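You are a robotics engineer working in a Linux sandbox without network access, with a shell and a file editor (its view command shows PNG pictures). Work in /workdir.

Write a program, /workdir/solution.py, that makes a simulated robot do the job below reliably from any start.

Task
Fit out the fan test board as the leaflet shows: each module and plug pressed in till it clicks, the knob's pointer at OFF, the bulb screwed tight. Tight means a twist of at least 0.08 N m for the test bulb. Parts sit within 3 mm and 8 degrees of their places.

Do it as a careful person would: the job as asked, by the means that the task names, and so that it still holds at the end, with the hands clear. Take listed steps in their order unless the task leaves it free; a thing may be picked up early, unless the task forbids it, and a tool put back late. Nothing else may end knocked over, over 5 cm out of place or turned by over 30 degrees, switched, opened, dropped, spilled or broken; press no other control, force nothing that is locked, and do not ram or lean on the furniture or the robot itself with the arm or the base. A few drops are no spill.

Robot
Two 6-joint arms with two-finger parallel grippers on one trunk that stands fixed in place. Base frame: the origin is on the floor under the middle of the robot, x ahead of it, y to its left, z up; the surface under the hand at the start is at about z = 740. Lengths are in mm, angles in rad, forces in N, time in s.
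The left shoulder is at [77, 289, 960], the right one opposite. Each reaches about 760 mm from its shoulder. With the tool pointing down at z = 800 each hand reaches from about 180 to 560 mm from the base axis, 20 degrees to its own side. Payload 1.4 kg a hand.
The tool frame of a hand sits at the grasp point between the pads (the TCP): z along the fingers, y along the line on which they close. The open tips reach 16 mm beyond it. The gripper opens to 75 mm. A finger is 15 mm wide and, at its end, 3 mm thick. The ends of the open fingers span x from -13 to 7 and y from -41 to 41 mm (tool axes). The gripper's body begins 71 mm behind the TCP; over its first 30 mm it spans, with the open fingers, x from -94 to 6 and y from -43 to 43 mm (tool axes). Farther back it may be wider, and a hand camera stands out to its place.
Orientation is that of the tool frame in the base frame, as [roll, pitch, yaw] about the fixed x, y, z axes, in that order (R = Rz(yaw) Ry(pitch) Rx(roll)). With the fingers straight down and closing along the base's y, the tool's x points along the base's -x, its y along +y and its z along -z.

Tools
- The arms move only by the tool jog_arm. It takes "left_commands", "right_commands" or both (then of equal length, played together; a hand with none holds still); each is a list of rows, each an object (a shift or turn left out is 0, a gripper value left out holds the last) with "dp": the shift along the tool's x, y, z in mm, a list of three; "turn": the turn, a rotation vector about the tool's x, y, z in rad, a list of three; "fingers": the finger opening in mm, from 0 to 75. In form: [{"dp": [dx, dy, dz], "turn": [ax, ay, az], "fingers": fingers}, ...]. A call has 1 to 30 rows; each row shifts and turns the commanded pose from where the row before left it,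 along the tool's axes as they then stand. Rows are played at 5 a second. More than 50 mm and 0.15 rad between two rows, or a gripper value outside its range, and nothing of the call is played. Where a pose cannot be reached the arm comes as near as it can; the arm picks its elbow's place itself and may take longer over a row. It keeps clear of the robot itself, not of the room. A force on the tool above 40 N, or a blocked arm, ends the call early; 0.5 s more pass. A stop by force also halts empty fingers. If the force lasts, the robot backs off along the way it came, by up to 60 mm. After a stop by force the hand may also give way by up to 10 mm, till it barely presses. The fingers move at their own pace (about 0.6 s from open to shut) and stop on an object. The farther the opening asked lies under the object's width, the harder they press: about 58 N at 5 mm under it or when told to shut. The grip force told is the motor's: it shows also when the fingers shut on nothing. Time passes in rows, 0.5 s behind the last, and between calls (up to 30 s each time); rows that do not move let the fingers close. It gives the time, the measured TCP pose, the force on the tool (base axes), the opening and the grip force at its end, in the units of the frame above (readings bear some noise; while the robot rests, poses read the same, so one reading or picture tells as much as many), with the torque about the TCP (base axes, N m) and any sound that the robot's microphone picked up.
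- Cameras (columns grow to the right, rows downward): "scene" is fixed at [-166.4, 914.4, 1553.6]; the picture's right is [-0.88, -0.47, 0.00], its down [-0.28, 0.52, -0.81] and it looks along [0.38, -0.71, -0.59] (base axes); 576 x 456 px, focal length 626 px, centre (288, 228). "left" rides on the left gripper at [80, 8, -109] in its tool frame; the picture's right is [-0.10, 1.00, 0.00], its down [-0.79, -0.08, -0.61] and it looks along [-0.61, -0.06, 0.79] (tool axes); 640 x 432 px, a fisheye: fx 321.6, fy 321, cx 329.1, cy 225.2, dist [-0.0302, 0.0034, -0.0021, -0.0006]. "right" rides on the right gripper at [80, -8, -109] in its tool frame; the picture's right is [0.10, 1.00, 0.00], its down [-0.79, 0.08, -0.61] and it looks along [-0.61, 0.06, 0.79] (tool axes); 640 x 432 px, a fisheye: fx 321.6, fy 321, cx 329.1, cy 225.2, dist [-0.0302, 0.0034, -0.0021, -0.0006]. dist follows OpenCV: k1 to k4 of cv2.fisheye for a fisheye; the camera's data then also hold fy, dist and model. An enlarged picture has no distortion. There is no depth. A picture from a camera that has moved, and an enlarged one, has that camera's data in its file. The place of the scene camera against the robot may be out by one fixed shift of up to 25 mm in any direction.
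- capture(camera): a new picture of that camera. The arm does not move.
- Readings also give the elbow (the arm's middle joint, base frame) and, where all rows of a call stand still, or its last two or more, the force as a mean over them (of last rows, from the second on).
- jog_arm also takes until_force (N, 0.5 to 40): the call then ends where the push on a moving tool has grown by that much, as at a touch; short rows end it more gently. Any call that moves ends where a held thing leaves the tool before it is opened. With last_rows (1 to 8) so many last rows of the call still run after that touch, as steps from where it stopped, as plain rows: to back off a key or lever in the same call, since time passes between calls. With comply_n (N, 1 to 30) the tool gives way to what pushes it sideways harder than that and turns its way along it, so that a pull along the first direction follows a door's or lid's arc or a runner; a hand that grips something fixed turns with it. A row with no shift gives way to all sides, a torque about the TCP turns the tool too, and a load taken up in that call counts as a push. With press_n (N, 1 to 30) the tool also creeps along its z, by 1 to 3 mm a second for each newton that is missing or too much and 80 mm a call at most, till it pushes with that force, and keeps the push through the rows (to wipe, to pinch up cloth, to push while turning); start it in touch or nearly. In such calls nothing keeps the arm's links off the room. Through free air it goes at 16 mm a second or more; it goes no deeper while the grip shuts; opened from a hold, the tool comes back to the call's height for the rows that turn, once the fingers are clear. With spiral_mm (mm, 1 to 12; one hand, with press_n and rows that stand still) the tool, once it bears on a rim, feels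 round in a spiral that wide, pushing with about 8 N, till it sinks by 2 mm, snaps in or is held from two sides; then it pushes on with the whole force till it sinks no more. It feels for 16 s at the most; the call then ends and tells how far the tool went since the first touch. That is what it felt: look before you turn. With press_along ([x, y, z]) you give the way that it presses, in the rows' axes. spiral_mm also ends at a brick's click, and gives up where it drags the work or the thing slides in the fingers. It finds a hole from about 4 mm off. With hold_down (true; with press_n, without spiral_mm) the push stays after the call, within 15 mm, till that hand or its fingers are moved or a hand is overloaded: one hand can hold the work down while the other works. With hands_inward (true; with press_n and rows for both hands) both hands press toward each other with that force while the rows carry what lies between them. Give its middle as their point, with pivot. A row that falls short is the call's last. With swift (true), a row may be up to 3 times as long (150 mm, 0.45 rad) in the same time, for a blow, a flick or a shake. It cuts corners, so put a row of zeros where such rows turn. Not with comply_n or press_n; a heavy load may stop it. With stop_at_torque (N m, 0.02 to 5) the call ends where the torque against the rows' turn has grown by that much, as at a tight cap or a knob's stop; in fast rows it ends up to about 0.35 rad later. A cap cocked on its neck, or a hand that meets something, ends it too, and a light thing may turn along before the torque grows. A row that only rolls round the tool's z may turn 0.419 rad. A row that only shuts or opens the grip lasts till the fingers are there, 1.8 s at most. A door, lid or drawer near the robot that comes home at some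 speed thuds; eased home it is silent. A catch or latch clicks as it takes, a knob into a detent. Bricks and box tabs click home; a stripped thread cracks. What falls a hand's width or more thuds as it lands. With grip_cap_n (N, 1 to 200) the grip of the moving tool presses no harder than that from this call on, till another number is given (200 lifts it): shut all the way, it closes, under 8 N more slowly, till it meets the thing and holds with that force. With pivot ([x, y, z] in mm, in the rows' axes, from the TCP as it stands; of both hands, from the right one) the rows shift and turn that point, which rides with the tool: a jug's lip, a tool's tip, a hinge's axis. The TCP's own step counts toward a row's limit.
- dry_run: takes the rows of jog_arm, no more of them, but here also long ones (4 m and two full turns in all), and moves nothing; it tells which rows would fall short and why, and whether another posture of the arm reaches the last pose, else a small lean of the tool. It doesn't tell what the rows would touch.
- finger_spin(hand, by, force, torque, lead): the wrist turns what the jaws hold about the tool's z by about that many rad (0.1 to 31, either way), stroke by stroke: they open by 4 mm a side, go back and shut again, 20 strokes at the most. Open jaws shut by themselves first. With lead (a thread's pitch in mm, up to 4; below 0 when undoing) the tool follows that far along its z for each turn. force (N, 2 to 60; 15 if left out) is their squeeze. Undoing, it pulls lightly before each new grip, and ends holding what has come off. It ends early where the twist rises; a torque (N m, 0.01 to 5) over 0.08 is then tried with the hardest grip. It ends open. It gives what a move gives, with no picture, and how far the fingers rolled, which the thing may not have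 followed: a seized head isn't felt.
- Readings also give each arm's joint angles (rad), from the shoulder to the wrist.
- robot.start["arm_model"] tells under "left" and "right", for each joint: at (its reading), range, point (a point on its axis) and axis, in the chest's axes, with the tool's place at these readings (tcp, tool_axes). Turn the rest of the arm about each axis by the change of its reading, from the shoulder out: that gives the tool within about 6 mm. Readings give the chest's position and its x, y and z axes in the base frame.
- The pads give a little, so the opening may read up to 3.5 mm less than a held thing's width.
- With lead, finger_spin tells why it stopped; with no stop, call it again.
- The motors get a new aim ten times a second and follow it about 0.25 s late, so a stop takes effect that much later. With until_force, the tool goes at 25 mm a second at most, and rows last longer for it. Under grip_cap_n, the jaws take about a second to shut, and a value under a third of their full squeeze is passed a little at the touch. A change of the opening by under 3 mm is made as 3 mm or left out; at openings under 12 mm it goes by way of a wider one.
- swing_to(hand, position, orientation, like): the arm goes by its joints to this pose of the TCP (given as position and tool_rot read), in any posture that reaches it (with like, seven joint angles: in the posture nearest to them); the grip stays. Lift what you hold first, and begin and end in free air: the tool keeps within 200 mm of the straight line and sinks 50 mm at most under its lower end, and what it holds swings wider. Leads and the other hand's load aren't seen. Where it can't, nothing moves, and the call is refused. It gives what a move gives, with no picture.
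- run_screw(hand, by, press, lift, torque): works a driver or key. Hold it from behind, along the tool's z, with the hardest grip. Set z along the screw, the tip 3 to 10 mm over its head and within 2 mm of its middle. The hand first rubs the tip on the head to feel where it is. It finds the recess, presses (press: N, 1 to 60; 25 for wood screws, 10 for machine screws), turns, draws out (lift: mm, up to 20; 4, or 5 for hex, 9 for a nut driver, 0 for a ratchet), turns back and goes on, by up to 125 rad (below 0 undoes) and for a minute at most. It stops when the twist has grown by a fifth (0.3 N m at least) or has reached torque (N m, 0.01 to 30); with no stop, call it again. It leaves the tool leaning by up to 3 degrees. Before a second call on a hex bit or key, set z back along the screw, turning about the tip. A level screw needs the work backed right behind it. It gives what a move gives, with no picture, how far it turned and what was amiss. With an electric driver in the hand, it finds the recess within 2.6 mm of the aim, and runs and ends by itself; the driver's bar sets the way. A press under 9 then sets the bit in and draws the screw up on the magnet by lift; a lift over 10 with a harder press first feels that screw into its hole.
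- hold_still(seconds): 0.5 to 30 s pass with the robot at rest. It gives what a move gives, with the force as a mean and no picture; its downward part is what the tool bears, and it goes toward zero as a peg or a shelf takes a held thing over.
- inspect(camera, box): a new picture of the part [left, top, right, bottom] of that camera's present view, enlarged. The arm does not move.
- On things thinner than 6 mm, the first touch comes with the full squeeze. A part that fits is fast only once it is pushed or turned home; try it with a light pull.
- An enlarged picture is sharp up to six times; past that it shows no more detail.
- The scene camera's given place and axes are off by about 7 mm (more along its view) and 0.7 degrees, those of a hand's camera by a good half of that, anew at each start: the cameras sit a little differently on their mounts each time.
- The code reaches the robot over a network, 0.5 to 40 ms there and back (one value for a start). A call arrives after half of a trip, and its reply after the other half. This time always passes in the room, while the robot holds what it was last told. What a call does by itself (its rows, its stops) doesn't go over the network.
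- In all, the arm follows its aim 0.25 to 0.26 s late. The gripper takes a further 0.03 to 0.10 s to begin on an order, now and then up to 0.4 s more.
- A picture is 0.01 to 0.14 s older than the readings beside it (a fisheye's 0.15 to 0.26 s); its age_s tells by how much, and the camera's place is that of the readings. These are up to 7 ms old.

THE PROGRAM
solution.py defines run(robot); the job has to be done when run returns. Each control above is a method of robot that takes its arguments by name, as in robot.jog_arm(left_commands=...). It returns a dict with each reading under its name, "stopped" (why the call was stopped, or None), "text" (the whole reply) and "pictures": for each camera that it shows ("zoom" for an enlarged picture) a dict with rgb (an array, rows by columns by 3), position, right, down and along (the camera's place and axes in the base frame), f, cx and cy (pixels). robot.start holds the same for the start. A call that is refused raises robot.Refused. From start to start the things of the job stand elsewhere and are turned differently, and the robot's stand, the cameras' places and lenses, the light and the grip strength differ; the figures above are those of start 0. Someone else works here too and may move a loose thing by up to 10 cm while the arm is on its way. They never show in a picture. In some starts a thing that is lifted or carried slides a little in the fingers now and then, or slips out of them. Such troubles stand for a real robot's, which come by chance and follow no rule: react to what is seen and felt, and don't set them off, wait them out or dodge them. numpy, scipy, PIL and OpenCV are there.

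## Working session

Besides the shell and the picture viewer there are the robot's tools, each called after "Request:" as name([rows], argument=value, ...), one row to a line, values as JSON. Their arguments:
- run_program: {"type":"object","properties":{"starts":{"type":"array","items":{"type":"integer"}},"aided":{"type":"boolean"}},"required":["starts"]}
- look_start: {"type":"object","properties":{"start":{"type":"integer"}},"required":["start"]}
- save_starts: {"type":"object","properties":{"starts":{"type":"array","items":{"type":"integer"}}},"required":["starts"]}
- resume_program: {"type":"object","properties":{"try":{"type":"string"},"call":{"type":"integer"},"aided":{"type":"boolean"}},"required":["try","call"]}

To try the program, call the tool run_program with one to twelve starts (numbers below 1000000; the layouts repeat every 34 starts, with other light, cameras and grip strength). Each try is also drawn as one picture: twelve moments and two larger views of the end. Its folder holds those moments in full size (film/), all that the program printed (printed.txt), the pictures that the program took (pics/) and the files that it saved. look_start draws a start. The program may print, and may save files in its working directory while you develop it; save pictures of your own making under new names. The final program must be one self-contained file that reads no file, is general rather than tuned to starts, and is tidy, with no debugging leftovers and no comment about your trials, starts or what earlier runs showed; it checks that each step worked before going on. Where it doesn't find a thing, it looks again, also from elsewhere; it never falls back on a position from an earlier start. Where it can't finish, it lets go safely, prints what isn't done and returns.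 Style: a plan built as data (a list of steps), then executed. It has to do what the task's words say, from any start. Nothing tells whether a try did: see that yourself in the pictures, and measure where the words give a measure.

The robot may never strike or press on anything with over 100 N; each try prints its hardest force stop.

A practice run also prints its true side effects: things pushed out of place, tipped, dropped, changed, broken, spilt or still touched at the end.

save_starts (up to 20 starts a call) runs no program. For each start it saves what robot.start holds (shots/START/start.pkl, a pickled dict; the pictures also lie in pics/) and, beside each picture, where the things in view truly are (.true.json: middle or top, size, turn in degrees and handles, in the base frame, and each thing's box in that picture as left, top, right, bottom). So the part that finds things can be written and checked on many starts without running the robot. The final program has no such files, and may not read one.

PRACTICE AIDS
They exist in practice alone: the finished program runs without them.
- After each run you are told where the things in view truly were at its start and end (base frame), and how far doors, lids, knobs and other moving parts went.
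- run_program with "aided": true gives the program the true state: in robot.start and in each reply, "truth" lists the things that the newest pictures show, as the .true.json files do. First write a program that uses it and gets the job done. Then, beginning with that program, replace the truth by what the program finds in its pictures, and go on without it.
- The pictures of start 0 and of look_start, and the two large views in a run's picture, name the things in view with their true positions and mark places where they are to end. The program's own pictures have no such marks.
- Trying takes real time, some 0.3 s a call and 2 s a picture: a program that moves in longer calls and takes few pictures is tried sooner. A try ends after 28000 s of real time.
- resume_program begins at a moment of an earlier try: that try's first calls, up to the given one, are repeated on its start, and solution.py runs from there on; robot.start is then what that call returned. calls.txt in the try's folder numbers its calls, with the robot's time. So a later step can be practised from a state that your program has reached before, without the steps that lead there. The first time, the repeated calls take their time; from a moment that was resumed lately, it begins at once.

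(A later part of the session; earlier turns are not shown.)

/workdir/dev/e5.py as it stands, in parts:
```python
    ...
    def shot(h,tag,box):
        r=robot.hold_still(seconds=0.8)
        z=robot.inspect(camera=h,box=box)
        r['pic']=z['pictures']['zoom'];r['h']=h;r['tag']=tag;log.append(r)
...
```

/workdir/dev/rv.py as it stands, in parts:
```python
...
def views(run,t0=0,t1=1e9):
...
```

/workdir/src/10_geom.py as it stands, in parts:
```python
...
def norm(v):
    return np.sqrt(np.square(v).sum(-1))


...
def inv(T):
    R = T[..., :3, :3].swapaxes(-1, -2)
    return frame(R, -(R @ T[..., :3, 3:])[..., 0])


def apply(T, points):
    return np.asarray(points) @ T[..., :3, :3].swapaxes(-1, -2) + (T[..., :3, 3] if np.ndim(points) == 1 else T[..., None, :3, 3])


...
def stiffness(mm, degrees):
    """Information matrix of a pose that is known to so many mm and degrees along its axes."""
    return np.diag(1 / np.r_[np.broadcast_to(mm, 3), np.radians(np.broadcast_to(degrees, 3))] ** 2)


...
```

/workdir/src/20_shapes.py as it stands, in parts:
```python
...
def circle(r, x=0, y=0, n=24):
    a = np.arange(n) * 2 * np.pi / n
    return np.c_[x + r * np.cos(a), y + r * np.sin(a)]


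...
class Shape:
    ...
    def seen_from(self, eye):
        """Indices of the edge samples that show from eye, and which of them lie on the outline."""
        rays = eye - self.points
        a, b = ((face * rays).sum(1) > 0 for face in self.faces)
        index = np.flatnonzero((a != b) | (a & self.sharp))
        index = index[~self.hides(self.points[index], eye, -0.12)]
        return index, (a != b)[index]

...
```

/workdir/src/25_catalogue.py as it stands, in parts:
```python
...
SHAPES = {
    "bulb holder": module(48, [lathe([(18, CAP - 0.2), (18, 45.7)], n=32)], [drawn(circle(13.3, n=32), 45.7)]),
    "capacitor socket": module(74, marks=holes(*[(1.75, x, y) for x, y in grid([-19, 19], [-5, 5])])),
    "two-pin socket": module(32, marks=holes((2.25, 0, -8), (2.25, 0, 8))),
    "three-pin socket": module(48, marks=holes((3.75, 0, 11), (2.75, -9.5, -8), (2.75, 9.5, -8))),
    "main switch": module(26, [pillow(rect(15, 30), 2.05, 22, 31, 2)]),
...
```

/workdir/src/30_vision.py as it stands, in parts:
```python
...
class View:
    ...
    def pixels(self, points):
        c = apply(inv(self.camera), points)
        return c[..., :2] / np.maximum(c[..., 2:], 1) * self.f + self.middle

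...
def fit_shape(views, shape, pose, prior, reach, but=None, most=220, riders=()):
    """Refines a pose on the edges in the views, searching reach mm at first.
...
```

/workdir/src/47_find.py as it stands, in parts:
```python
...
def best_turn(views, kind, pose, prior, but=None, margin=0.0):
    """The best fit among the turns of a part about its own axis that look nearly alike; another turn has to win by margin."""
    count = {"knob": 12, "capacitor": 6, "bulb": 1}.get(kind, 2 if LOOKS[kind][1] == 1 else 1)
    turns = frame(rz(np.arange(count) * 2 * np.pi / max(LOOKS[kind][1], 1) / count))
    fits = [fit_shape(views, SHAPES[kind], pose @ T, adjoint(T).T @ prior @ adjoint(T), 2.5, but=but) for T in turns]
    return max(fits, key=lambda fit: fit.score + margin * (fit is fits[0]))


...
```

```bash
cd /workdir && cat dev/v9.py dev/h2.py dev/t_log.py; ls runs | tail -30; for k in 20 21 22 23 24 25 26 27 28 29; do echo "--- $k"; awk '/===== knob/,/===== capacitor/' runs/035_start$k/trace.txt | cut -c1-170 | head -30; done
```

```text
"""RUN t0 t1 [kind]: crops round the held (or named) part, with the pose believed before the shot and the one after"""
from dev.rv import *
L,V=views(sys.argv[1],float(sys.argv[2]),float(sys.argv[3]));ims=[];S=L['shots']
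for v in V:
    m=v.shot;n=next(i for i,s in enumerate(S) if s is m);k=m['part']
    if k is None:
        if len(sys.argv)<5: continue
        ks=[i for i,(kd,p) in enumerate(m['parts']) if kd.startswith(sys.argv[4])]
        if not ks: continue
        k=min(ks,key=lambda i:norm(v.pixels(m['parts'][i][1][:3,3])-v.size/2))
    kind,pose=m['parts'][k];sh=SHAPES[kind];c=v.pixels(apply(pose,sh.centre));r=1.25*sh.radius*v.f/norm(apply(pose,sh.centre)-v.eye)
    M=np.array([[150/r,0,150-c[0]*150/r],[0,150/r,150-c[1]*150/r]]);im=cv2.warpAffine((255*(v.rgb[...,::-1]/255.)**.7).astype(np.uint8),M,(300,300),flags=cv2.INTER_CUBIC)
    cv2.putText(im,'%d %s'%(m['time'],m['hand'][0]),(3,14),0,.5,(0,0,255),1);ims.append(im)
ims+=[ims[0]*0]*(-len(ims)%5);cv2.imwrite('tmp/m.png',np.vstack([np.hstack(ims[i:i+5]) for i in range(0,len(ims),5)]))
"""first in-hand fits: score at the planned grip and of the best slip"""
from dev.h1 import *
np.set_printoptions(precision=1,suppress=True,linewidth=170)
for run in sys.argv[1:]:
    for h in holds(run):
        t,vs,tool,part,held=h['shots'][0];A=adjoint(shift(z=-11)@held);prior=A.T@stiffness((3,.8,3),(1.2,5,1.2))@A
        f=fit_shape(vs,part.shape,tool@held,prior,3.5,but=part)
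        if f.score<.58:
            slips=np.vstack([grid([-6,0,6],[0,7],[-.25,0,.25]),grid([-10,0,10],[-4,4,12],np.arange(-1.2,1.3,.3))])
            poses=tool@shift(slips[:,0],0,slips[:,1]+11)@frame(ry(slips[:,2]))@shift(z=-11)@held
            F=sorted([fit_shape(vs,part.shape,p,prior,5,but=part,most=120) for p in poses],key=lambda o:-o.score*min(o.shown+.6,1))
            print(run,int(t),h['kind'],'%.2f/%.2f'%(f.score,f.shown),' | '.join('%.2f/%.2f %.0fmm %.0fdeg'%(o.score,o.shown,norm(apply(o.pose,part.shape.centre)-apply(tool@held,part.shape.centre)),np.degrees(offset(held,inv(tool)@o.pose)[4])) for o in F[:4]),flush=True)


import pickle,time,os
np.set_printoptions(precision=1,suppress=True,linewidth=170)
LOG={'shots':[],'calls':[],'notes':[]}
def show6(T): return np.r_[T[:3,3],np.degrees(turn_of(T[:3,:3]))]
def deg6(x): return np.r_[x[:3],np.degrees(x[3:])]
_shoot=Arm.shoot;_note=Arm.note;TAG=[''];NOW=[0];_print=print;TRACE=open('trace.txt','w')
def trace(*a): _print('%4.0f'%NOW[0],*a,file=TRACE,flush=True)
def print(*a): _print('%4.0f'%NOW[0],*a,flush=True);trace('!!!',*a)
def desc(T):
    z=T[:3,2];return '%d@%d%s'%(np.degrees(np.arccos(min(1,-z[2]))),np.degrees(heading(z)) if z[2]>-.999 else np.degrees(heading(-T[:3,0])),'h' if T[2,0]>.05 else '')
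def shoot(arm,pts):
    v=_shoot(arm,pts);LOG['shots'].append(dict(hand=arm.hand,q=arm.q,gap=arm.gap,tag=TAG[0],f=v.f,cx=v.middle[0]+.5,cy=v.middle[1]+.5,time=NOW[0],call=len(LOG['calls']),camera=v.camera,white=arm.white,
        parts=[(t.kind,t.pose) for t in CELL[0].parts] if CELL else [],part=CELL[0].parts.index(arm.part) if arm.part else None));v.shot=LOG['shots'][-1];return v
_move=View.move
def move(v,m): _move(v,m);v.shot['camera']=v.camera
View.move=move
CELL=[];_init=Cell.__init__
def init(c,robot): _init(c,robot);CELL[:]=[c]
Cell.__init__=init
def note(arm,reply,idle=False):
    _note(arm,reply,idle);NOW[0]=reply['time_s']
    if reply.get('heard') and reply['heard']!='snap': trace('HEARD',reply['heard'])
    LOG['calls'].append(dict(hand=arm.hand,tag=TAG[0],cmd=arm.command,q=arm.q,reply={k:v for k,v in reply.items() if k not in('pictures','truth','text')}))
Arm.shoot=shoot;Arm.note=note
START=os.getcwd().split('start')[-1];_set_up=set_up;USE_CACHE=False
def set_up(c):
    f='/workdir/tmp/found%s.pkl'%START
    if USE_CACHE and os.path.exists(f):
        b,R,F,E,W=pickle.load(open(f,'rb'));c.board=b
        for a in c.arms:
            a.model=Calibration(a.side,E[a.hand]);a.anchor()
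            if isinstance(W,dict): a.white=W[a.hand]
        c.fixed=furniture(b)+[Thing(n,p,RACKS[n][1]) for n,p in R];c.parts=[Thing(n,p) for n,p in F]
    else:
        _set_up(c)
        pickle.dump((c.board,[(t.kind,t.pose) for t in c.fixed if t.kind in RACKS],[(t.kind,t.pose) for t in c.parts],{a.hand:a.model.errors for a in c.arms},{a.hand:a.white for a in c.arms}),open('found.pkl','wb'))
    LOG['errors']={a.hand:a.model.errors for a in c.arms};LOG['board']=c.board;LOG['racks']=[(t.kind,t.pose) for t in c.fixed if t.kind in RACKS]
_run=run
def run(robot):
    try: _run(robot)
    finally:
        import resource;c=CELL[0];LOG['errors']={a.hand:a.model.errors for a in c.arms};LOG['board']=c.board
        pickle.dump(LOG,open('log.pkl','wb'));print('cpu %.0f rss %d clicks %d'%(time.process_time(),resource.getrusage(0).ru_maxrss/1000,c.clicks))
030_start7
030_start8
031_start1
031_start6
032_start0
032_start1
032_start11
032_start12
032_start17
032_start18
032_start19
032_start2
032_start5
032_start6
032_start7
032_start9
033_start17
034_start1
034_start17
034_start5
035_start20
035_start21
035_start22
035_start23
035_start24
035_start25
035_start26
035_start27
035_start28
035_start29
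--- 20
1130 ===== knob
1130 knob right cost 0.2 7@-34 w24 
1138   again 0.57: 0.50 0.56
1138   again 0.57: 0.52 0.58
1138 locate 0.57 shown 1.00 [ 1.4  0.8 -0.2 -0.2  0.1 -1.5]
1143 at grip [-0.3 -0.4 -0.6 -0.1  0.1 -0.1] 38.0 24.0
1146 held 0.68 shown 0.60 [0.3 0.5 0.1 0.  1.  0.3] 
1146 carry ['enter 0.3']
1150 reg 0.79 [-0.4 -0.2  0.4  0.1  0.  -0. ]
1150 held 0.68 shown 0.60 [-0.1  0.   0.2 -0.  -0.2 -0.2] 
1150 seen [-1.7 -0.7 15.4  0.1 -0.   0.1]
1154 settled 0.5 [-0.  -0.1 -0.8 -0.  -0.  -0. ]
1154 reg 0.81 [-0.7 -0.5 -0.1  0.1  0.2  0. ]
1154 held 0.73 shown 0.60 [ 0.  -0.  -0.1  0.   0.   0.1] 
1154 seen [-0.7 -0.3 -1.4  0.   0.1 -0. ]
1154 settled 0.8 [-0.7 -0.3 -1.4  0.   0.1 -0. ]
1157 leaned [-1.7 -0.6 -0.9 -0.2  0.7 -0. ]
1158 leaned [-2.1 -0.4 -0.6 -0.2  0.7  0.1]
1159 reg 0.80 [ 0.2 -1.4  0.2  0.1  0.1 -0.2]
1159 held 0.73 shown 0.60 [ 0.  -0.   0.   0.   0.   0.1] 
1159 missed [-1.3 -0.6 -0.5 -0.2  0.6 -0.1]
1161 reg 0.80 [-0.3 -0.  -0.   0.1  0.   0. ]
1161 held 0.74 shown 0.60 [-0. -0. -0. -0.  0. -0.] 
1161 seen [-1.8 -0.9  0.8 -0.2  0.6 -0.1]
1162 settled 0.3 [ 0.3  0.1  0.8  0.   0.2 -0. ]
1162 reg 0.81 [-0.4 -0.1 -0.1  0.1  0.1  0. ]
1162 held 0.72 shown 0.60 [-0.   0.   0.  -0.   0.1 -0.1] 
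1162 seen [ 0.2 -0.   0.6  0.1  0.2  0. ]
1162 settled 0.4 [ 0.2 -0.   0.6  0.1  0.2  0. ]
1165 leaned [ 0.2 -0.8 -1.9 -0.3  0.9 -0.1]
--- 21
1104 ===== knob
1104 knob right cost 0.1 0@-34 w24 
1115 locate 0.60 shown 1.00 [ 0.7  0.9  0.5 -0.5 -0.5  0.1]
1119 at grip [-0.9 -0.4 -0.2 -0.1  0.  -0. ] 37.7 24.0
1122 held 0.64 shown 0.58 [-0.8  0.2  1.6  0.1  2.2 -0.3] 
1122 carry ['enter 0.1']
1127 reg 0.76 [ 0.3 -0.2  0.9  0.1  0.2 -0.1]
1127 held 0.67 shown 0.58 [-0.1 -0.   0.1 -0.  -0.2  0.1] 
1127 seen [-4.5 -0.8 15.  -0.1  0.5 -0.2]
1131 settled 0.2 [-0.2 -0.  -0.5 -0.1 -0.2 -0.1]
1131 reg 0.75 [ 0.5 -0.1  1.1  0.1  0.2 -0.2]
1131 held 0.66 shown 0.58 [ 0.  -0.  -0.   0.  -0.2  0.1] 
1131 seen [-0.2  0.1 -0.4 -0.1 -0.3 -0.2]
1131 settled 0.3 [-0.2  0.1 -0.4 -0.1 -0.3 -0.2]
1134 leaned [ 0.  -0.8 -1.  -0.3  0.5 -0.4]
1136 leaned [ 0.3 -0.6 -9.8 -0.6  0.7 -0.3]
1138 F 13 [ 0.7 -0.4  0.9 -0.3 -0.1  0.1] -1 
1140 F 20 [ 0.3  0.1  0.4 -0.1  0.   0.1] 0 
1144 ===== capacitor
--- 22
1252 ===== knob
1252 knob right cost 0.7 37@-88 w24 
1265 locate 0.62 shown 1.00 [ 6.  -4.7  2.   0.2 -0.4 -0.4]
1271 at grip [-1.   0.8 -0.3 -1.7  0.2  0.2] 39.8 24.0
1274 held 0.78 shown 0.67 [ 0.6  1.6 -0.3 -2.1 -0.  -1.5] 
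1274 carry ['enter inf', 'hand_over inf', 'put_down 4.4']
1285 held 0.80 shown 0.67 [-0.   0.   0.1  0.1 -0.2  0.1] 
1290 put [ 1.7  1.4 -0.5  0.4 -0.5  0.1]
1293 knob right cost 0.4 29@-15 w24 
1300 locate 0.64 shown 1.00 [ 3.2 -0.3 -1.1 -0.1  0.3 -0.5]
1304 at grip [-0.3  0.6 -0.1  0.2  0.   0.1] 36.8 24.0
1308 held 0.73 shown 0.66 [ 0.3  1.6 -1.  -1.4  0.3 -0.8] 
1308 carry ['enter 0.4']
1313 reg 0.75 [-0.9 -0.3 -0.1 -0.   0.   0. ]
1313 held 0.73 shown 0.66 [-0.2  0.   0.2 -0.  -0.4 -0. ] 
1313 seen [-2.6 -0.4 14.7  0.5 -0.1  0. ]
1317 settled 0.7 [ 0.6  0.   1.4  0.  -0.2 -0.2]
1317 reg 0.75 [-1.  -0.6  0.2  0.1  0.1 -0. ]
1317 held 0.70 shown 0.66 [ 0. -0. -0. -0. -0. -0.] 
1317 seen [ 0.4 -0.2  1.9  0.1 -0.2 -0.2]
1323 settled 1.2 [-0.1  0.1  1.3  0.2 -0.1  0. ]
1326 leaned [-1.6  1.9  0.1 -0.2  0.3  0.2]
1328 leaned [-1.  -0.5 -9.9 -0.5  0.5  0.2]
1334 ===== capacitor
--- 23
1245 ===== knob
1245 knob right cost 0.1 0@-2 w24 
1254   again 0.57: 0.48 0.55
1254   again 0.57: 0.48 0.55
1254 locate 0.57 shown 1.00 [ 2.2  1.2  0.2  0.3 -0.3 -0.7]
1263 at grip [-1.6 -0.  -0.8  0.   0.3 -0.1] 37.9 24.0
1266 held 0.63 shown 0.57 [-0.1  0.1  1.1  0.4  2.1 -1.2] 
1266 carry ['enter 0.2']
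1271 reg 0.71 [ 0.1 -0.5  0.2  0.   0.3  0. ]
1271 held 0.65 shown 0.57 [-0.  -0.   0.1  0.  -0.3  0.3] 
1271 seen [-4.  -1.5 15.  -0.3  0.5 -0.3]
1276 settled 0.8 [-0.   0.2 -0.6 -0.  -0.  -0.1]
1276 reg 0.71 [ 0.1 -0.1  0.4  0.1  0.3 -0.1]
1276 held 0.70 shown 0.57 [-0.   0.  -0.  -0.  -0.1 -0. ] 
1276 seen [-0.2  0.6 -0.4 -0.1 -0.1 -0.1]
1278 settled 0.3 [-0.1  0.1 -0.5 -0.2 -0.1 -0.1]
1280 leaned [ 0.3 -0.6 -1.8 -0.4  0.4 -0.2]
1282 leaned [  0.6  -0.7 -11.6  -0.7   0.5  -0.2]
1288 ===== capacitor
--- 24
1076 ===== knob
1076 knob right cost 0.1 0@-61 w24 
1084 locate 0.65 shown 1.00 [-0.7 -0.2  0.  -0.5 -0.6 -1.9]
1089 at grip [ 0.4  0.4  0.2  0.1 -0.  -0. ] 40.0 24.0
1092 held 0.64 shown 0.60 [-0.1 -0.4  1.2  0.2  1.9  0.1] 
1092 carry ['enter 0.2']
1096 reg 0.74 [-0.4 -0.3  0.4  0.1  0.2 -0. ]
1096 held 0.69 shown 0.60 [-0.   0.   0.1 -0.  -0.1 -0.1] 
1096 seen [-3.8 -0.6 15.4  0.1  0.6  0.1]
1099 settled 0.4 [ 0.4  0.2  0.9  0.2 -0.1  0.1]
1099 reg 0.74 [ 0.2  0.1  0.6  0.1  0.1 -0. ]
1099 held 0.70 shown 0.60 [-0.1 -0.  -0.   0.  -0.  -0.1] 
1099 seen [ 1.   0.6  1.2  0.2 -0.2  0.2]
1101 settled 0.8 [ 0.7  0.4  1.2  0.2 -0.2  0.2]
1104 leaned [ 0.5 -0.7 -1.1 -0.   0.7  0. ]
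1105 leaned [  1.1   0.  -10.3  -0.2   0.8   0.1]
1109 F 13 [ 0.5  0.6  0.2  0.  -0.1  0.2] -1 
1110 F 20 [ 0.8  0.8 -1.   0.2 -0.2  0.1] 0 
1114 ===== capacitor
--- 25
1216 ===== knob
1216 knob right cost 0.2 14@72 w24 
1225   again 0.59: 0.52 0.59
1225   again 0.59: 0.52 0.59
1225 locate 0.59 shown 1.00 [ 0.9  0.2  0.6  0.2 -0.1  2.5]
1229 at grip [-1.   0.5 -0.6  0.   0.2  0.1] 36.0 24.0
1232 held 0.69 shown 0.61 [ 0.1 -0.3  0.5 -0.3  1.2 -0.2] 
1232 carry ['enter 0.2']
1238 reg 0.81 [-0.4  0.4 -0.3  0.   0.   0.1]
1238 held 0.70 shown 0.61 [-0.1  0.   0.1 -0.1 -0.3 -0.2] 
1238 seen [-4.3 -1.4 14.3  0.   0.2  0.3]
1243 settled 0.5 [ 0.1 -0.   1.2 -0.  -0.   0.3]
1243 reg 0.82 [-0.6  0.9 -0.1  0.1 -0.   0.1]
1243 held 0.73 shown 0.61 [ 0.  -0.   0.  -0.   0.  -0.1] 
1243 seen [-0.   0.5  1.5 -0.  -0.1  0.4]
1244 settled 0.7 [ 0.2  0.2  1.5 -0.1 -0.1  0.4]
1247 leaned [ 0.  -0.7 -3.5 -0.4  0.5  0.3]
1251 F 13 [-0.3  0.8  1.3  0.  -0.2  0.2] -1 
1252 F 20 [-0.8  1.   0.  -0.1 -0.1  0.3] 0 
1256 ===== capacitor
--- 26
1620 ===== knob
1620 knob right cost 1.4 45@-5 w24 
1629 locate 0.68 shown 1.00 [ 0.7  0.8  0.2  0.2  0.2 -4.9]
1634 at grip [ 1.3 -0.5  0.  -0.  -0.2 -0. ] 38.1 24.0
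1637 held 0.87 shown 0.69 [ 0.   0.3 -0.   1.1 -0.1  1.2] 
1637 carry ['enter 0.9']
1644 reg 0.77 [-1.8  0.2  1.3  0.2  0.3  0. ]
1644 held 0.86 shown 0.69 [-0.1  0.   0.1  0.1 -0.   0.2] 
1644 seen [-3.3 -1.1 15.5 -0.1  0.4 -0.1]
1648 settled 0.4 [-0.1  0.  -0.7 -0.5 -0.   0.1]
1648 reg 0.76 [-1.3 -0.5  1.2  0.2  0.2 -0.1]
1648 held 0.83 shown 0.69 [ 0. -0.  0.  0. -0. -0.] 
1648 seen [ 0.2 -1.  -0.7 -0.5 -0.1 -0. ]
1649 settled 0.7 [-0.1 -0.4 -1.1 -0.4  0.  -0. ]
1652 leaned [-0.1 -0.7 -5.5  0.2  0.9 -0.4]
1655 F 13 [-0.2  0.7  1.7  0.1 -0.5 -0. ] -1 
1657 F 20 [ 0.   0.2  0.8  0.  -0.4 -0.1] 0 
1662 ===== capacitor
--- 27
1164 ===== knob
1164 knob right cost 0.2 7@-27 w24 
1171   again 0.54: 0.48 0.56
1171   again 0.54: 0.50 0.59
1171 locate 0.54 shown 1.00 [ 1.3  0.6  0.  -0.1 -0.2  1. ]
1175 at grip [ 0.2 -0.3 -0.4  0.  -0.   0. ] 38.0 24.0
1178 held 0.66 shown 0.59 [-0.4  0.1  0.3  0.5  1.7  2.8] 
1178 carry ['enter 0.3']
1186 reg 0.83 [-0.2  0.2  0.6 -0.1  0.   0.1]
1186 held 0.72 shown 0.59 [-0.1  0.   0.1 -0.  -0.3 -0.2] 
1186 seen [-2.4 -1.2 12.9  0.1  0.5  0.2]
1193 settled 0.5 [-0.4 -0.3 -1.1  0.2 -0.1  0.2]
1193 reg 0.86 [ 0.1  0.2  1.1 -0.1 -0.1  0. ]
1193 held 0.72 shown 0.59 [-0.  -0.  -0.1 -0.  -0.1 -0. ] 
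1193 seen [ 0.2 -0.3 -0.6  0.3 -0.2  0.2]
1193 settled 0.9 [ 0.2 -0.3 -0.6  0.3 -0.2  0.2]
1196 leaned [ 0.7 -0.6 -0.4  0.   0.1  0.2]
1197 leaned [ 0.9 -0.5 -9.8 -0.1  0.4  0.3]
1203 ===== capacitor
--- 28
1181 ===== knob
1181 knob right cost 0.3 14@88 w24 
1192   again 0.58: 0.42 0.57
1192   again 0.58: 0.48 0.64
1192 locate 0.58 shown 1.00 [-0.7  0.7 -0.1  0.5  0.3  2. ]
1197 at grip [-1.   0.2 -0.3 -0.2 -0.   0.1] 36.0 24.0
1200 held 0.68 shown 0.62 [ 0.7  0.   0.4 -0.1  1.4  0.4] 
1200 carry ['enter 0.2']
1205 reg 0.76 [ 0. -0. -0.  0.  0. -0.]
1205 held 0.72 shown 0.62 [-0.1  0.   0.  -0.1 -0.  -0.3] 
1205 seen [-1.7 -0.4 16.1  0.2  0.1  0.3]
1208 settled 0.8 [ 0.1 -0.2 -0.8 -0.1  0.1  0.2]
1208 reg 0.77 [ 0.  -0.3  0.2  0.1 -0.  -0. ]
1208 held 0.69 shown 0.62 [-0.   0.   0.   0.  -0.3  0.1] 
1208 seen [ 0.1 -0.5 -0.4  0.  -0.2  0.1]
1210 settled 0.3 [-0.2 -0.  -0.4  0.2 -0.1  0.2]
1214 leaned [-1.1  1.7 -1.  -0.   0.3  0.4]
1215 leaned [ -0.4   0.9 -10.7  -0.    0.5   0.3]
1221 ===== capacitor
--- 29
1145 ===== knob
1145 knob right cost 0.2 7@-53 w24 
1154   again 0.57: 0.50 0.56
1154   again 0.57: 0.52 0.57
1154 locate 0.57 shown 1.00 [ 0.3 -0.  -0.  -0.3 -0.2  2.8]
1158 at grip [-0.5 -0.9 -0.3  0.1  0.2 -0.2] 37.9 24.0
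1161 held 0.67 shown 0.60 [-0.2  0.7  0.2  0.2  2.1  1.5] 
1161 carry ['enter 0.2']
1168 reg 0.85 [0.3 0.5 0.6 0.  0.1 0.1]
1168 held 0.69 shown 0.60 [-0.1  0.   0.1 -0.1 -0.4 -0.5] 
1168 seen [-0.9 -3.  14.1 -0.   0.3  0.5]
1175 settled 0.4 [ 0.1 -0.1 -0.1  0.4  0.3  0. ]
1175 reg 0.82 [0.5 0.3 0.5 0.  0.1 0. ]
1175 held 0.71 shown 0.60 [ 0.   0.  -0.   0.  -0.   0.1] 
1175 seen [ 0.2 -0.5 -0.2  0.4  0.3 -0.1]
1177 settled 0.3 [-0.2  0.  -0.2  0.5  0.4 -0.1]
1180 leaned [-0.8  0.5 -3.8  0.3  0.7 -0. ]
1183 F 13 [-0.5  0.2  1.2  0.4  0.3 -0. ] -1 
1185 F 20 [-1.2  0.6  0.   0.4  0.3  0.1] 0 
1189 ===== capacitor
```

```bash
cd /workdir && cat src/47_find.py
```

```text
# ---------------------------------------------------------------- finding parts in pictures

def level_prior(shape, pose, mm, degrees):
    """Information on a shape's pose whose middle is known to so many mm and degrees along the base's axes."""
    A = adjoint(frame(pose[:3, :3]) @ frame(p=-shape.centre))
    return A.T @ stiffness(mm, degrees) @ A


def lying_prior(kind, pose, mm, degrees):
    """The same for a part, which may also have rolled if it is round."""
    return np.linalg.inv(np.linalg.inv(level_prior(SHAPES[kind], pose, mm, degrees)) + np.diag([0] * 5 + [0.03 * (kind in ROUND)]))


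def ridges(view, k):
    """How much of an edge lies near each pixel of a level, for eight directions, with a border of 64 pixels."""
    if k not in view.maps:
        gx, gy = (cv2.Sobel(view.level(k), cv2.CV_32F, *axes, scale=1 / 8) for axes in ((1, 0), (0, 1)))
        a, b = (gx * gx - gy * gy).sum(2), 2 * (gx * gy).sum(2)
        power = np.hypot(a, b) + 1e-6
        sharp = power / (power + (0.022 * (view.level(k)[..., 0] + 14)) ** 2) * np.sqrt(power / cv2.dilate(power, np.ones((5, 5))))
        maps = []
        for angle in np.arange(8) * np.pi / 4:
            ridge = cv2.dilate(sharp * np.maximum((a * math.cos(angle) + b * math.sin(angle)) / power, 0) ** 2, np.ones((3, 3)))
            maps.append(np.pad(cv2.GaussianBlur(ridge, (0, 0), 0.8) - 0.5 * cv2.blur(ridge, (19, 19)), 64))
        view.maps[k] = np.float16(maps)
    return view.maps[k]


def tints(view):
    """Hue and brightness against the table near by, at half the size."""
    if "tints" not in view.maps:
        rgb = cv2.pyrDown(view.rgb.astype(np.float32)) / view.white + 1
        bright = rgb.mean(2, keepdims=True)
        wood = np.exp(-np.square((rgb / bright - TABLE_HUE) / 0.05).sum(2, keepdims=True)) + 1e-4
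        coarse = cv2.GaussianBlur(cv2.resize(np.dstack([bright * wood, wood]), (40, 40), interpolation=cv2.INTER_AREA), (0, 0), 5)
        light = cv2.resize(coarse[..., 0] / coarse[..., 1], rgb.shape[1::-1])
        view.maps["tints"] = np.float32(np.dstack([rgb / bright, np.log(bright[..., 0] / light)]))
    return view.maps["tints"]


@cache
def core(shape):
    """Points well inside a shape."""
    points = grid(*np.linspace(shape.low, shape.high, 11).T)
    points = points[shape.distance(points) < -3.5]
    return points[np.linspace(0, len(points) - 1, 40).astype(int)]


def colour_match(view, kind, pose):
    """From 0 to 1, how well the picture has the kind's colour where the part would be."""
    uv = np.clip(view.pixels(apply(pose, core(SHAPES[kind]))), 0, view.size - 1).astype(int) // 2
    seen, colour = tints(view)[uv[:, 1], uv[:, 0]], np.array(LOOKS[kind][0])
    hue = colour[:3] - 1
    share = np.clip((seen[:, :3] - 1) @ hue / (hue @ hue), 0.65, 1.4)
    astray = norm(seen[:, :3] - 1 - share[:, None] * hue) / (0.055 + 0.13 * norm(hue))
    lighter = seen[:, 3] - math.log(colour[3])
    dark = np.where(lighter > 0, lighter / (0.22 if colour[3] > 0.85 else 0.4), lighter / (0.3 if colour[3] > 0.85 else 0.9))
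    return np.sort(np.exp(-0.5 * (astray ** 2 + dark ** 2)))[16:].mean()


@cache
def outline(shape, direction):
    """A few edge samples that show from a direction."""
    index = shape.seen_from(shape.centre + 350 * unit(np.array(direction, float)))[0]
    total = np.cumsum(shape.weights[index])
    return index[np.searchsorted(total, (np.arange(64) + 0.5) / 64 * total[-1])]


def slide(view, shape, poses, reach):
    """Shifts each pose, level and by up to reach mm, to where its edges lie best; gives the scores and the poses."""
    middles = apply(poses, shape.centre)
    scale = view.f / norm(middles[0] - view.eye)
    k = int(np.clip(round(math.log2(scale / 0.85)), 0, 3))
    index = np.array([outline(shape, tuple(d)) for d in np.rint(4 * unit(apply(inv(poses), view.eye) - shape.centre)).tolist()])
    uv, ahead = (view.pixels(apply(poses, shape.points[index] + s * shape.tangents[index])) / 2 ** k for s in (0, 1))
    maps = ridges(view, k)
    height, width = maps.shape[1:]
    span = min(int(reach * scale / 2 ** k), 30)
    offsets = grid(*[np.arange(-span, span + 1, 2)] * 2).astype(int)
    cells = np.clip(np.rint(uv) + 64, 31, [width - 32, height - 32]).astype(int)
    slants = (np.rint(heading(ahead - uv) / (np.pi / 8)).astype(int) + 4) % 8
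    scores = maps.take(((slants * height + cells[..., 1]) * width + cells[..., 0])[..., None] + offsets @ [1, width]).mean(1, dtype=np.float32)
    moved = view.ground(view.pixels(middles) + offsets[scores.argmax(1)] * 2 ** k, middles[:, 2:])
    return scores.max(1), frame(p=moved - middles) @ poses


def guesses(view, kind, lies, uv, floor):
    """For each way in which a part may lie, how well it explains what shows round a pixel, the kind and the pose."""
    found, shape = [], SHAPES[kind]
    for rest in lies:
        upright = abs(rest[2, 2]) > 0.99
        count = 1 if upright and not LOOKS[kind][1] else 26 // (LOOKS[kind][1] if upright else 1)
        place = view.ground(uv, floor + apply(rest, shape.centre)[2]) * [1, 1, 0] + floor * UP
        scores, poses = slide(view, shape, frame(rz(np.arange(count) * np.pi / 13), place) @ rest, 0.8 * shape.radius + 3)
        pose = poses[scores.argmax()]
        found.append((scores.max() * (0.25 + colour_match(view, kind, pose)), kind, pose))
    return found


def credit(view, kind, fit):
    """From 0 to 1, how far a fit is to be believed."""
    return fit.score * (0.35 + 0.65 * colour_match(view, kind, fit.pose)) * min(1, fit.shown + 0.35) * (SHAPES[kind].radius / 30) ** 0.15


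def recognise(view, kinds, uv, floor=TABLE, usual=True):
    """The credit, kind and fit of the part that shows round a pixel, lying in a usual way or in any."""
    ranked, best = [], (0, None, None)
    for kind in kinds:
        found = guesses(view, kind, rests(kind)[:1 + (kind in ("bulb", "capacitor", "fuse carrier")) if usual else None], uv, floor)
        if not usual and max(guess[0] for guess in found) > 0.24:
            found = guesses(view, kind, rests(kind, True), uv, floor)
        ranked += found
    ranked.sort(key=lambda guess: -guess[0])
    for rank, kind, pose in ranked[:4 if usual else 9]:
        if rank > max(0.2 if usual else 0.27, 0.62 * ranked[0][0]):
            prior = lying_prior(kind, pose, (5, 5, 1.5 if usual else 8), (4, 4, 12) if usual else 12)
            fit = fit_shape([view], SHAPES[kind], pose, prior, 4.5, most=120)
            best = max(best, (credit(view, kind, fit), kind, fit), key=lambda entry: entry[0])
    return best


def best_turn(views, kind, pose, prior, but=None, margin=0.0):
    """The best fit among the turns of a part about its own axis that look nearly alike; another turn has to win by margin."""
    count = {"knob": 12, "capacitor": 6, "bulb": 1}.get(kind, 2 if LOOKS[kind][1] == 1 else 1)
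    turns = frame(rz(np.arange(count) * 2 * np.pi / max(LOOKS[kind][1], 1) / count))
    fits = [fit_shape(views, SHAPES[kind], pose @ T, adjoint(T).T @ prior @ adjoint(T), 2.5, but=but) for T in turns]
    return max(fits, key=lambda fit: fit.score + margin * (fit is fits[0]))


def best_lie(view, kind, pose, reach, but=None):
    """The fit of a part that lies about at pose: flat on the table, unless it clearly doesn't, and neither sunk into it nor afloat."""
    def merit(fit, bonus):
        corners = apply(fit.pose, shape.corners)
        height = corners[:, 2].min() - TABLE
        gap = min(height, clearance(corners, 0, [thing for thing, _ in view.covers]))
        return fit.score + bonus - 0.06 * max(-3 - height, gap - 3, 0)

    shape, options = SHAPES[kind], [(pose, (4, 4, 3), (4, 4, 10), 0)]
    for rest in rests(kind):
        up = max(likenesses(kind) @ rest[2, :3] @ pose[:3, :3].T, key=lambda up: up[2])
        if up[2] > 0.82:
            R = turn(unit(np.cross(up, UP)) * math.acos(min(up[2], 1))) @ pose[:3, :3]
            place = view.ground(view.pixels(apply(pose, shape.centre)), TABLE + apply(rest, shape.centre)[2])
            flat = stood(shape, R, [*place[:2], TABLE])
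            options += [(flat, (5, 5, 1.2), (0.6, 0.6, 10), 0.15), (flat, (5, 5, 0.1), (0.3, 0.3, 10), 0.11)]
    fits = [fit_shape([view], shape, start, lying_prior(kind, start, mm, degrees), reach, but=but) for start, mm, degrees, _ in options]
    fit, (_, mm, degrees, _) = max(zip(fits, options), key=lambda pair: merit(pair[0], pair[1][3]))
    return best_turn([view], kind, fit.pose, lying_prior(kind, fit.pose, mm, degrees), but)


def second_look(views, first, kind, fit):
    """The credit and the pose of a part, fitted in the view first, in the views that show it best from another side."""
    shape, again = SHAPES[kind], []
    middle = apply(fit.pose, shape.centre)
    ray = unit(middle - first.eye)
    worth = np.array([view.edges(shape, fit.pose, 40)[1] * min(norm(np.cross(ray, unit(middle - view.eye))), 0.25) for view in views])
    prior = np.linalg.inv(np.linalg.inv(fit.information + stiffness(8, 8)) + np.linalg.inv(level_prior(shape, fit.pose, 1.5, 1.5)))
    for k in np.argsort(-worth)[:min(2, (worth > 0.12).sum())]:
        fits = [fit_shape([views[k]], shape, frame(p=depth * ray) @ fit.pose, prior, 4, most=120) for depth in (-7, 0, 7)]
        again += [(credit(views[k], kind, other), other.pose) for other in fits]
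    return max(again, key=lambda entry: entry[0], default=(credit(first, kind, fit) - 0.1, fit.pose))


def paint(mask, view, shape, pose):
    corners = apply(pose, shape.corners)
    if len(corners) <= 8:
        corners = np.linspace(corners[:, None], corners, 12).reshape(-1, 3)
    corners = corners[apply(inv(view.camera), corners)[:, 2] > 15]
    if len(corners) > 2:
        cv2.fillConvexPoly(mask, cv2.convexHull(np.int32(view.pixels(corners) / 2)), 1)


def spots(view, explained):
    """Pixels round which there are edges that none of the explained things account for."""
    mask = np.zeros(view.level(1).shape[:2], np.uint8)
    for thing in explained:
        paint(mask, view, thing.shape, thing.pose)
    edges = np.maximum(np.float32(ridges(view, 1)[:, 64:-64, 64:-64]).max(0) - 0.3, 0) * (1 - cv2.dilate(mask, np.ones((7, 7))))
    size = view.f / (view.eye[2] - TABLE) / 2
    density = cv2.GaussianBlur(edges, (0, 0), 11 * size)
    peaks = (density == cv2.dilate(density, np.ones((int(16 * size) | 1,) * 2))) & (density > 0.025)
    return np.argwhere(peaks)[:, ::-1] * 2.0


def seeds(views, board, explained):
    """Views with pixels round which a part may show; those that are seen most squarely come first."""
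    found = []
    for view in views:
        for uv in spots(view, [t for t, _ in view.hand] + explained):
            place = view.ground(uv, TABLE + 15)
            if on_table(board, place, 10):
                found.append((unit(view.eye - place)[2] * min(1, np.minimum(uv, view.size - uv).min() / 70), view, uv))
    return [seed[1:] for seed in sorted(found, key=lambda seed: -seed[0])]


def find_parts(views, wanted, board, known, usual, least, ghosts=()):
    """Looks in the views for the wanted kinds, among all that the known things don't account for. Ghosts are places that have misled before."""
    def judge(view, uv):
        aboard = not usual and BOARD_BOX.distance(apply(inv(board), view.ground(uv[None], PLATE)))[0] < 25
        floors = [TABLE, PLATE - 8, PLATE + 8] if aboard else [TABLE]
        merit, kind, fit = max((recognise(view, sorted(set(wanted)), uv, floor, usual) for floor in floors), key=lambda entry: entry[0])
        if merit < 0.42:
            return 0, None
        support, pose = (merit, fit.pose) if usual and merit > 0.62 else second_look(views, view, kind, fit)
        fit = best_lie(view, kind, pose, 3)
        part = Thing(kind, fit.pose)
        hollow = [*RACKS, "beam"] + ["board"] * int(part.middle[2] > PLATE - 4)
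        free = clearance(apply(part.pose, core(part.shape)), 0, [t for t in known + found if t.kind not in hollow]) > -3
        borne = on_table(board, part.middle, -3) and clearance(apply(part.pose, part.shape.corners), 0, known + found) < 9
        merit = (credit(view, kind, fit) + support) / 2 - 0.06 * sum(norm(part.middle - ghost) < 20 for ghost in ghosts)
        trace("  seen", kind, "%.2f %.2f" % (merit, support), part.middle.round(), fit.pose[2, 2].round(2), free, borne) if 0.45 < merit < 0.62 or merit > 0.45 and not (free and borne) else 0  #dev
        return merit * free * borne, part

    found, wanted, results = [], list(wanted), {}
    solid = [t for t in known if t.kind not in ("table", "wall", "beam")]
    for view in views:
        view.covers = [(t, -1.0) for t in solid]
    places = seeds(views, board, [t for t in solid if t.kind not in RACKS and (usual or t.kind != "board")])
    for enough in np.arange(0.62, least - 0.001, -0.04):
        for n, (view, uv) in enumerate(places):
            if wanted and unhidden(view.ground(uv[None], TABLE), view.eye, [(t, 3) for t in found])[0]:
                if n not in results or results[n][0] > enough or results[n][1] and results[n][1].kind not in wanted:
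                    results[n] = judge(view, uv)
                if results[n][0] > enough:
                    found.append(results[n][1])
                    wanted.remove(found[-1].kind)
                    for other in views:
                        other.covers.append((found[-1], 0.5))
    return found


def find_racks(views, board):
    """The two racks to the right of the board."""
    racks = []
    for kind, (place, shape) in RACKS.items():
        guess = board @ shift(*place, TABLE - PLATE)
        fits = []
        for view in sorted(views, key=lambda view: -view.edges(shape, guess, 40)[1] - unit(view.eye - guess[:3, 3])[2])[:3]:
            scores, poses = slide(view, shape, guess @ frame(rz(np.radians(np.arange(-9, 10, 1.5)))), 30)
            pose = poses[scores.argmax()]
            fits.append(fit_shape([view], shape, pose, stiffness((5, 5, 0.7), (0.5, 0.5, 3)), 4))
        fit = max(fits, key=lambda fit: fit.score * fit.shown)
        racks.append(Thing(kind, fit.pose, shape) if fit.score > 0.45 else Thing(kind, guess, shape, 15))
    return racks
```

```bash
cd /workdir && cat dev/rv.py dev/lib.py | head -60; cat src/20_shapes.py
```

```text
"""views of a logged run"""
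from dev.lib import *
def views(run,t0=0,t1=1e9):
    run='/workdir/runs/'+run
    L=pickle.load(open(run+'/log.pkl','rb'));files=sorted(glob.glob(run+'/pics/*_zoom.png'),key=lambda f:int(f.split('/')[-1].split('_')[0]));out=[]
    for m,f in zip(L['shots'],files):
        if t0<=m['time']<=t1:
            j=json.load(open(f[:-3]+'json'));j['rgb']=np.ascontiguousarray(cv2.imread(f)[...,::-1]);j.update(f=m['f'],cx=m['cx'],cy=m['cy'])
            T=m['camera']@inv(Calibration(SIDES[m['hand']],L['errors'][m['hand']]).mount) if 'errors' in L else np.eye(4)
            v=View(j,m['camera'],finger_covers(T,m['gap'],1.0),m['white']);v.shot=m;out.append(v)
    return L,out
def mosaic(views,board,z,low=(-300,-560),high=(380,560),step=1.1):
    X,Y=np.meshgrid(np.arange(high[0],low[0],-step),np.arange(high[1],low[1],-step),indexing='ij')
    P=np.stack([X+board[0,3],Y+board[1,3],np.full_like(X,z)],-1);best=np.zeros(X.shape);im=np.zeros(X.shape+(3,),np.uint8)
    for v in views:
        uv=v.pixels(P).astype(np.float32);w=unit(v.camera[:3,3]-P)[...,2]*((uv>1)&(uv<v.size-2)).all(-1)
        r=cv2.remap(v.rgb,uv,None,cv2.INTER_LINEAR);m=w>best;im[m]=r[m];best[m]=w[m]
    return np.ascontiguousarray(im[...,::-1])
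def survey_views(run):
    L,V=views(run,0,400);V=[v for v in V if not v.shot['parts']];return L,V[19:] if len(V)>=36 else V[-18:]
if __name__=='__main__':
    L,V=survey_views(sys.argv[1]);print(len(V));cv2.imwrite('tmp/m.png',mosaic(V,L['board'],755))
import sys,glob,pickle,json,time,os
sys.path.insert(0,'/workdir'); sys.path.insert(0,'/workdir/dev')
for _f in sorted(glob.glob('/workdir/src/[0-9]*.py')):
    exec(compile(open(_f).read(),_f,'exec'))
from mont import mont
trace=print
def desc(T):
    z=T[:3,2];return '%d@%d%s'%(np.degrees(np.arccos(min(1,-z[2]))),np.degrees(heading(z)) if z[2]>-.999 else np.degrees(heading(-T[:3,0])),'h' if T[2,0]>.05 else '')
def deg6(x): return np.r_[x[:3],np.degrees(x[3:])]
np.set_printoptions(precision=2,suppress=True,linewidth=170)
def campose(p):
    u,_,v=np.linalg.svd(np.c_[p['right'],p['down'],p['along']]);return frame(u@v,p['position'])
def draw(view,items,gamma=0.7,scale=1,crop=None):
    im=(255*(view.rgb[...,::-1]/255.)**gamma).astype(np.uint8)
    if scale!=1: im=cv2.resize(im,None,fx=scale,fy=scale,interpolation=cv2.INTER_CUBIC)
    im=np.ascontiguousarray(im);allp=[]
    for it in items:
        shape,pose=it[:2];col=it[2] if len(it)>2 else (0,0,255)
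        idx,_=shape.seen_from(apply(inv(pose),view.camera[:3,3]))
        P=apply(pose,shape.points[idx]);ok=view.shows(P,but=it[3] if len(it)>3 else None)
        uv=(view.pixels(P)+.5)*scale-.5;allp.append(uv)
        for (u,v),o in zip(uv,ok):
            if o: cv2.circle(im,(int(round(u*8)),int(round(v*8))),6,col,-1,cv2.LINE_AA,3)
    if crop:
        uv=np.vstack(allp);c=(uv.min(0)+uv.max(0))/2;r=(uv.max(0)-uv.min(0)).max()*.6
        M=np.array([[crop/2/r,0,crop/2-c[0]*crop/2/r],[0,crop/2/r,crop/2-c[1]*crop/2/r]])
        im=cv2.warpAffine(im,M,(crop,crop),flags=cv2.INTER_AREA)
    return im
def show6(T): return np.r_[T[:3,3],np.degrees(turn_of(T[:3,:3]))]
def load_shots(run):
    L=pickle.load(open(run+'/log.pkl','rb'));files=sorted(glob.glob(run+'/pics/*_zoom.png'),key=lambda f:int(f.split('/')[-1].split('_')[0]))
    out=[]
    for m,f in zip(L['shots'],files):
        j=json.load(open(f[:-3]+'json'));j['rgb']=np.ascontiguousarray(cv2.imread(f)[...,::-1]);j.update(f=m['f'],cx=m['cx'],cy=m['cy'])
        out.append((Shot(j,m['hand'],m['q'],m['play'],m['gap']),m['tag']))
    return L,out
def mkview(models,s,covers=()):
    T=models[s.hand].tool(s.q)
# ---------------------------------------------------------------- shapes

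def circle(r, x=0, y=0, n=24):
    a = np.arange(n) * 2 * np.pi / n
    return np.c_[x + r * np.cos(a), y + r * np.sin(a)]


def rounded(corners, r, inset=0):
    """Outline of a counter-clockwise polygon with corners rounded to radius r."""
    corners = np.asarray(corners, float)
    along = unit(np.roll(corners, -1, 0) - corners)
    outward = np.c_[along[:, 1], -along[:, 0]]
    points = []
    for corner, a, b in zip(corners, np.roll(outward, 1, 0), outward):
        centre = corner - r * (a + b) / (1 + a @ b)
        points += [centre + (r - inset) * unit(a + t * (b - a)) for t in (0, 0.36, 0.64, 1)]
    return np.array(points)


def rect(w, d, x=0, y=0):
    return np.array([[-w, -d], [w, -d], [w, d], [-w, d]]) / 2 + [x, y]


def at(outline, z):
    return np.c_[outline, np.full(len(outline), z)]


def prism(outline, bottom, top):
    return [at(outline, bottom), at(outline, top)]


def lathe(profile, x=0, y=0, n=24):
    return [at(circle(r, x, y, n), z) for r, z in profile]


def pillow(corners, r, bottom, top, fillet):
    """A prism with rounded corners and filleted top and bottom edges."""
    steps = [(fillet * (1 - math.sin(a)), fillet * (1 - math.cos(a))) for a in np.linspace(0, np.pi / 2, 4)]
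    return ([at(rounded(corners, r, i), bottom + h) for i, h in steps]
            + [at(rounded(corners, r, i), top - h) for i, h in steps[::-1]])


class Shape:
    """Convex solids, each lofted through rings, and outlines drawn on them, as sampled edges."""

    def __init__(self, solids, marks=(), spacing=2.0):
        self.hulls, edges = [], []
        for rings in solids:
            a = np.array(rings, float)
            b = np.roll(a, -1, 1)
            sides = unit(np.cross(b[1:] - a[:-1], a[1:] - b[:-1]))
            ends = [sign * unit(np.cross(a[k], b[k]).sum(0)) for sign, k in ((-1, 0), (1, -1))]
            normals = np.vstack([sides.reshape(-1, 3), ends])
            self.hulls.append(np.c_[normals, (a.reshape(-1, 3) @ normals.T).max(0)])
            faces = np.concatenate([np.broadcast_to(ends[0], a[:1].shape), sides, np.broadcast_to(ends[1], a[:1].shape)])
            for p, q, m, n in ((a, b, faces[:-1], faces[1:]), (a[:-1], a[1:], sides, np.roll(sides, 1, 1))):
                edges.append(np.concatenate([p, q, m, n, (m * n).sum(-1, keepdims=True) < 0.78], -1).reshape(-1, 13))
        for ring, normal in marks:
            normal = np.broadcast_to(normal, ring.shape)
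            sides = np.c_[ring, np.roll(ring, -1, 0), normal, normal, np.ones(len(ring))]
            edges.append(sides if len(ring) > 2 else sides[:1])
        edges = np.vstack(edges)
        length = np.linalg.norm(edges[:, 3:6] - edges[:, :3], axis=1)
        count = np.ceil(length / spacing + 0.013).astype(int)
        owner = np.repeat(np.arange(len(edges)), count)
        t = ((np.arange(len(owner)) - (np.cumsum(count) - count)[owner] + 0.5) / count[owner])[:, None]
        edges = edges[owner]
        self.points = edges[:, :3] * (1 - t) + edges[:, 3:6] * t
        self.tangents = unit(edges[:, 3:6] - edges[:, :3])
        self.faces = edges[:, 6:9], edges[:, 9:12]
        self.sharp = edges[:, 12] > 0
        self.weights = (length / count)[owner]
        self.corners = np.vstack([np.vstack(rings) for rings in solids] or [ring for ring, _ in marks])
        self.low, self.high = self.corners.min(0), self.corners.max(0)
        self.centre = (self.low + self.high) / 2
        self.radius = norm(self.corners - self.centre).max()
        volumes = np.array([ConvexHull(np.vstack(rings)).volume for rings in solids])
        self.volume = volumes.sum()
        self.heart = sum(volume / self.volume * np.vstack(rings).mean(0) for volume, rings in zip(volumes, solids))

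    def hides(self, points, eye, margin):
        """Which points lie behind the shape, grown by margin, as seen from eye."""
        hidden = np.zeros(len(points), bool)
        for hull in self.hulls:
            near = points @ hull[:, :3].T - hull[:, 3] - margin
            step = near - (hull[:, :3] @ eye - hull[:, 3] - margin)
            t = near / np.where(abs(step) < 1e-9, 1e-9, step)
            hidden |= np.where(step > 0, t, 0).max(1, initial=0) < np.where(step > 0, 1, t).min(1, initial=1)
        return hidden

    def seen_from(self, eye):
        """Indices of the edge samples that show from eye, and which of them lie on the outline."""
        rays = eye - self.points
        a, b = ((face * rays).sum(1) > 0 for face in self.faces)
        index = np.flatnonzero((a != b) | (a & self.sharp))
        index = index[~self.hides(self.points[index], eye, -0.12)]
        return index, (a != b)[index]

    def distance(self, points):
        """A lower bound on each point's distance from the shape."""
        return np.concatenate([np.min([(batch @ hull[:, :3].T - hull[:, 3]).max(1) for hull in self.hulls], 0)
                               for batch in np.array_split(points, 1 + len(points) // 3000)])


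class Thing:
    """A part or a piece of furniture; pad is the room that is left round it beyond the usual."""

    def __init__(self, kind, pose, shape=None, pad=0.0):
        self.kind, self.pose, self.shape, self.pad = kind, pose, shape or SHAPES[kind], pad

    @property
    def middle(self):
        return apply(self.pose, self.shape.centre)


def unhidden(points, eye, covers, but=None):
    """Which points are hidden from eye by none of the covers: pairs of a thing and the margin round it."""
    good = np.ones(len(points), bool)
    for thing, margin in covers:
        if thing is not but:
            back, shape = inv(thing.pose), thing.shape
            local, origin = apply(back, points), apply(back, eye)
            rays = local - origin
            t = np.clip(rays @ (shape.centre - origin) / (rays * rays).sum(1), 0, 1)
            near = good & (norm(origin + t[:, None] * rays - shape.centre) < shape.radius + margin)
            if near.any():
                good[near] = ~shape.hides(local[near], origin, margin)
    return good
```

```bash
cd /workdir && cat > dev/k1.py <<'EOF'
"""knob crops with overlay: RUN t0 t1 ..."""
from dev.rv import *
ims=[]
a=sys.argv[1:]
for run,t0,t1 in zip(a[::3],a[1::3],a[2::3]):
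    L,V=views(run,float(t0),float(t1));S=L['shots']
    for v in V:
        n=next(i for i,s in enumerate(S) if s is v.shot)
        nxt=S[n+1]
        k=[i for i,(kd,p) in enumerate(v.shot['parts']) if kd=='knob'][0]
        pose=v.shot['parts'][k][1];sh=SHAPES['knob']
        f=best_turn([v],'knob',fit_shape([v],sh,pose,stiffness(4,5),6).pose,stiffness(3,(3,3,12)))
        c=v.pixels(apply(f.pose,sh.centre));r=1.0*sh.radius*v.f/norm(apply(pose,sh.centre)-v.eye)
        M=np.array([[190/r,0,190-c[0]*190/r],[0,190/r,190-c[1]*190/r]]);im=cv2.warpAffine((255*(v.rgb[...,::-1]/255.)**.6).astype(np.uint8),M,(380,380),flags=cv2.INTER_CUBIC)
        idx,_=sh.seen_from(apply(inv(f.pose),v.eye));uv=v.pixels(apply(f.pose,sh.points[idx]))@M[:,:2].T+M[:,2]
        for u in uv: cv2.circle(im,(int(u[0]),int(u[1])),1,(0,0,255),-1)
        cv2.putText(im,'%s %d %.2f'%(run[-2:],v.shot['time'],f.score),(3,14),0,.5,(0,255,255),1);ims.append(im)
ims+=[ims[0]*0]*(-len(ims)%4);cv2.imwrite('tmp/m.png',np.vstack([np.hstack(ims[i:i+4]) for i in range(0,len(ims),4)]))
EOF
python3 -m dev.k1 035_start20 1130 1151 035_start26 1620 1645 035_start22 1252 1275 035_start22 1293 1314 035_start27 1164 1179
```

```text
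(no output)
```

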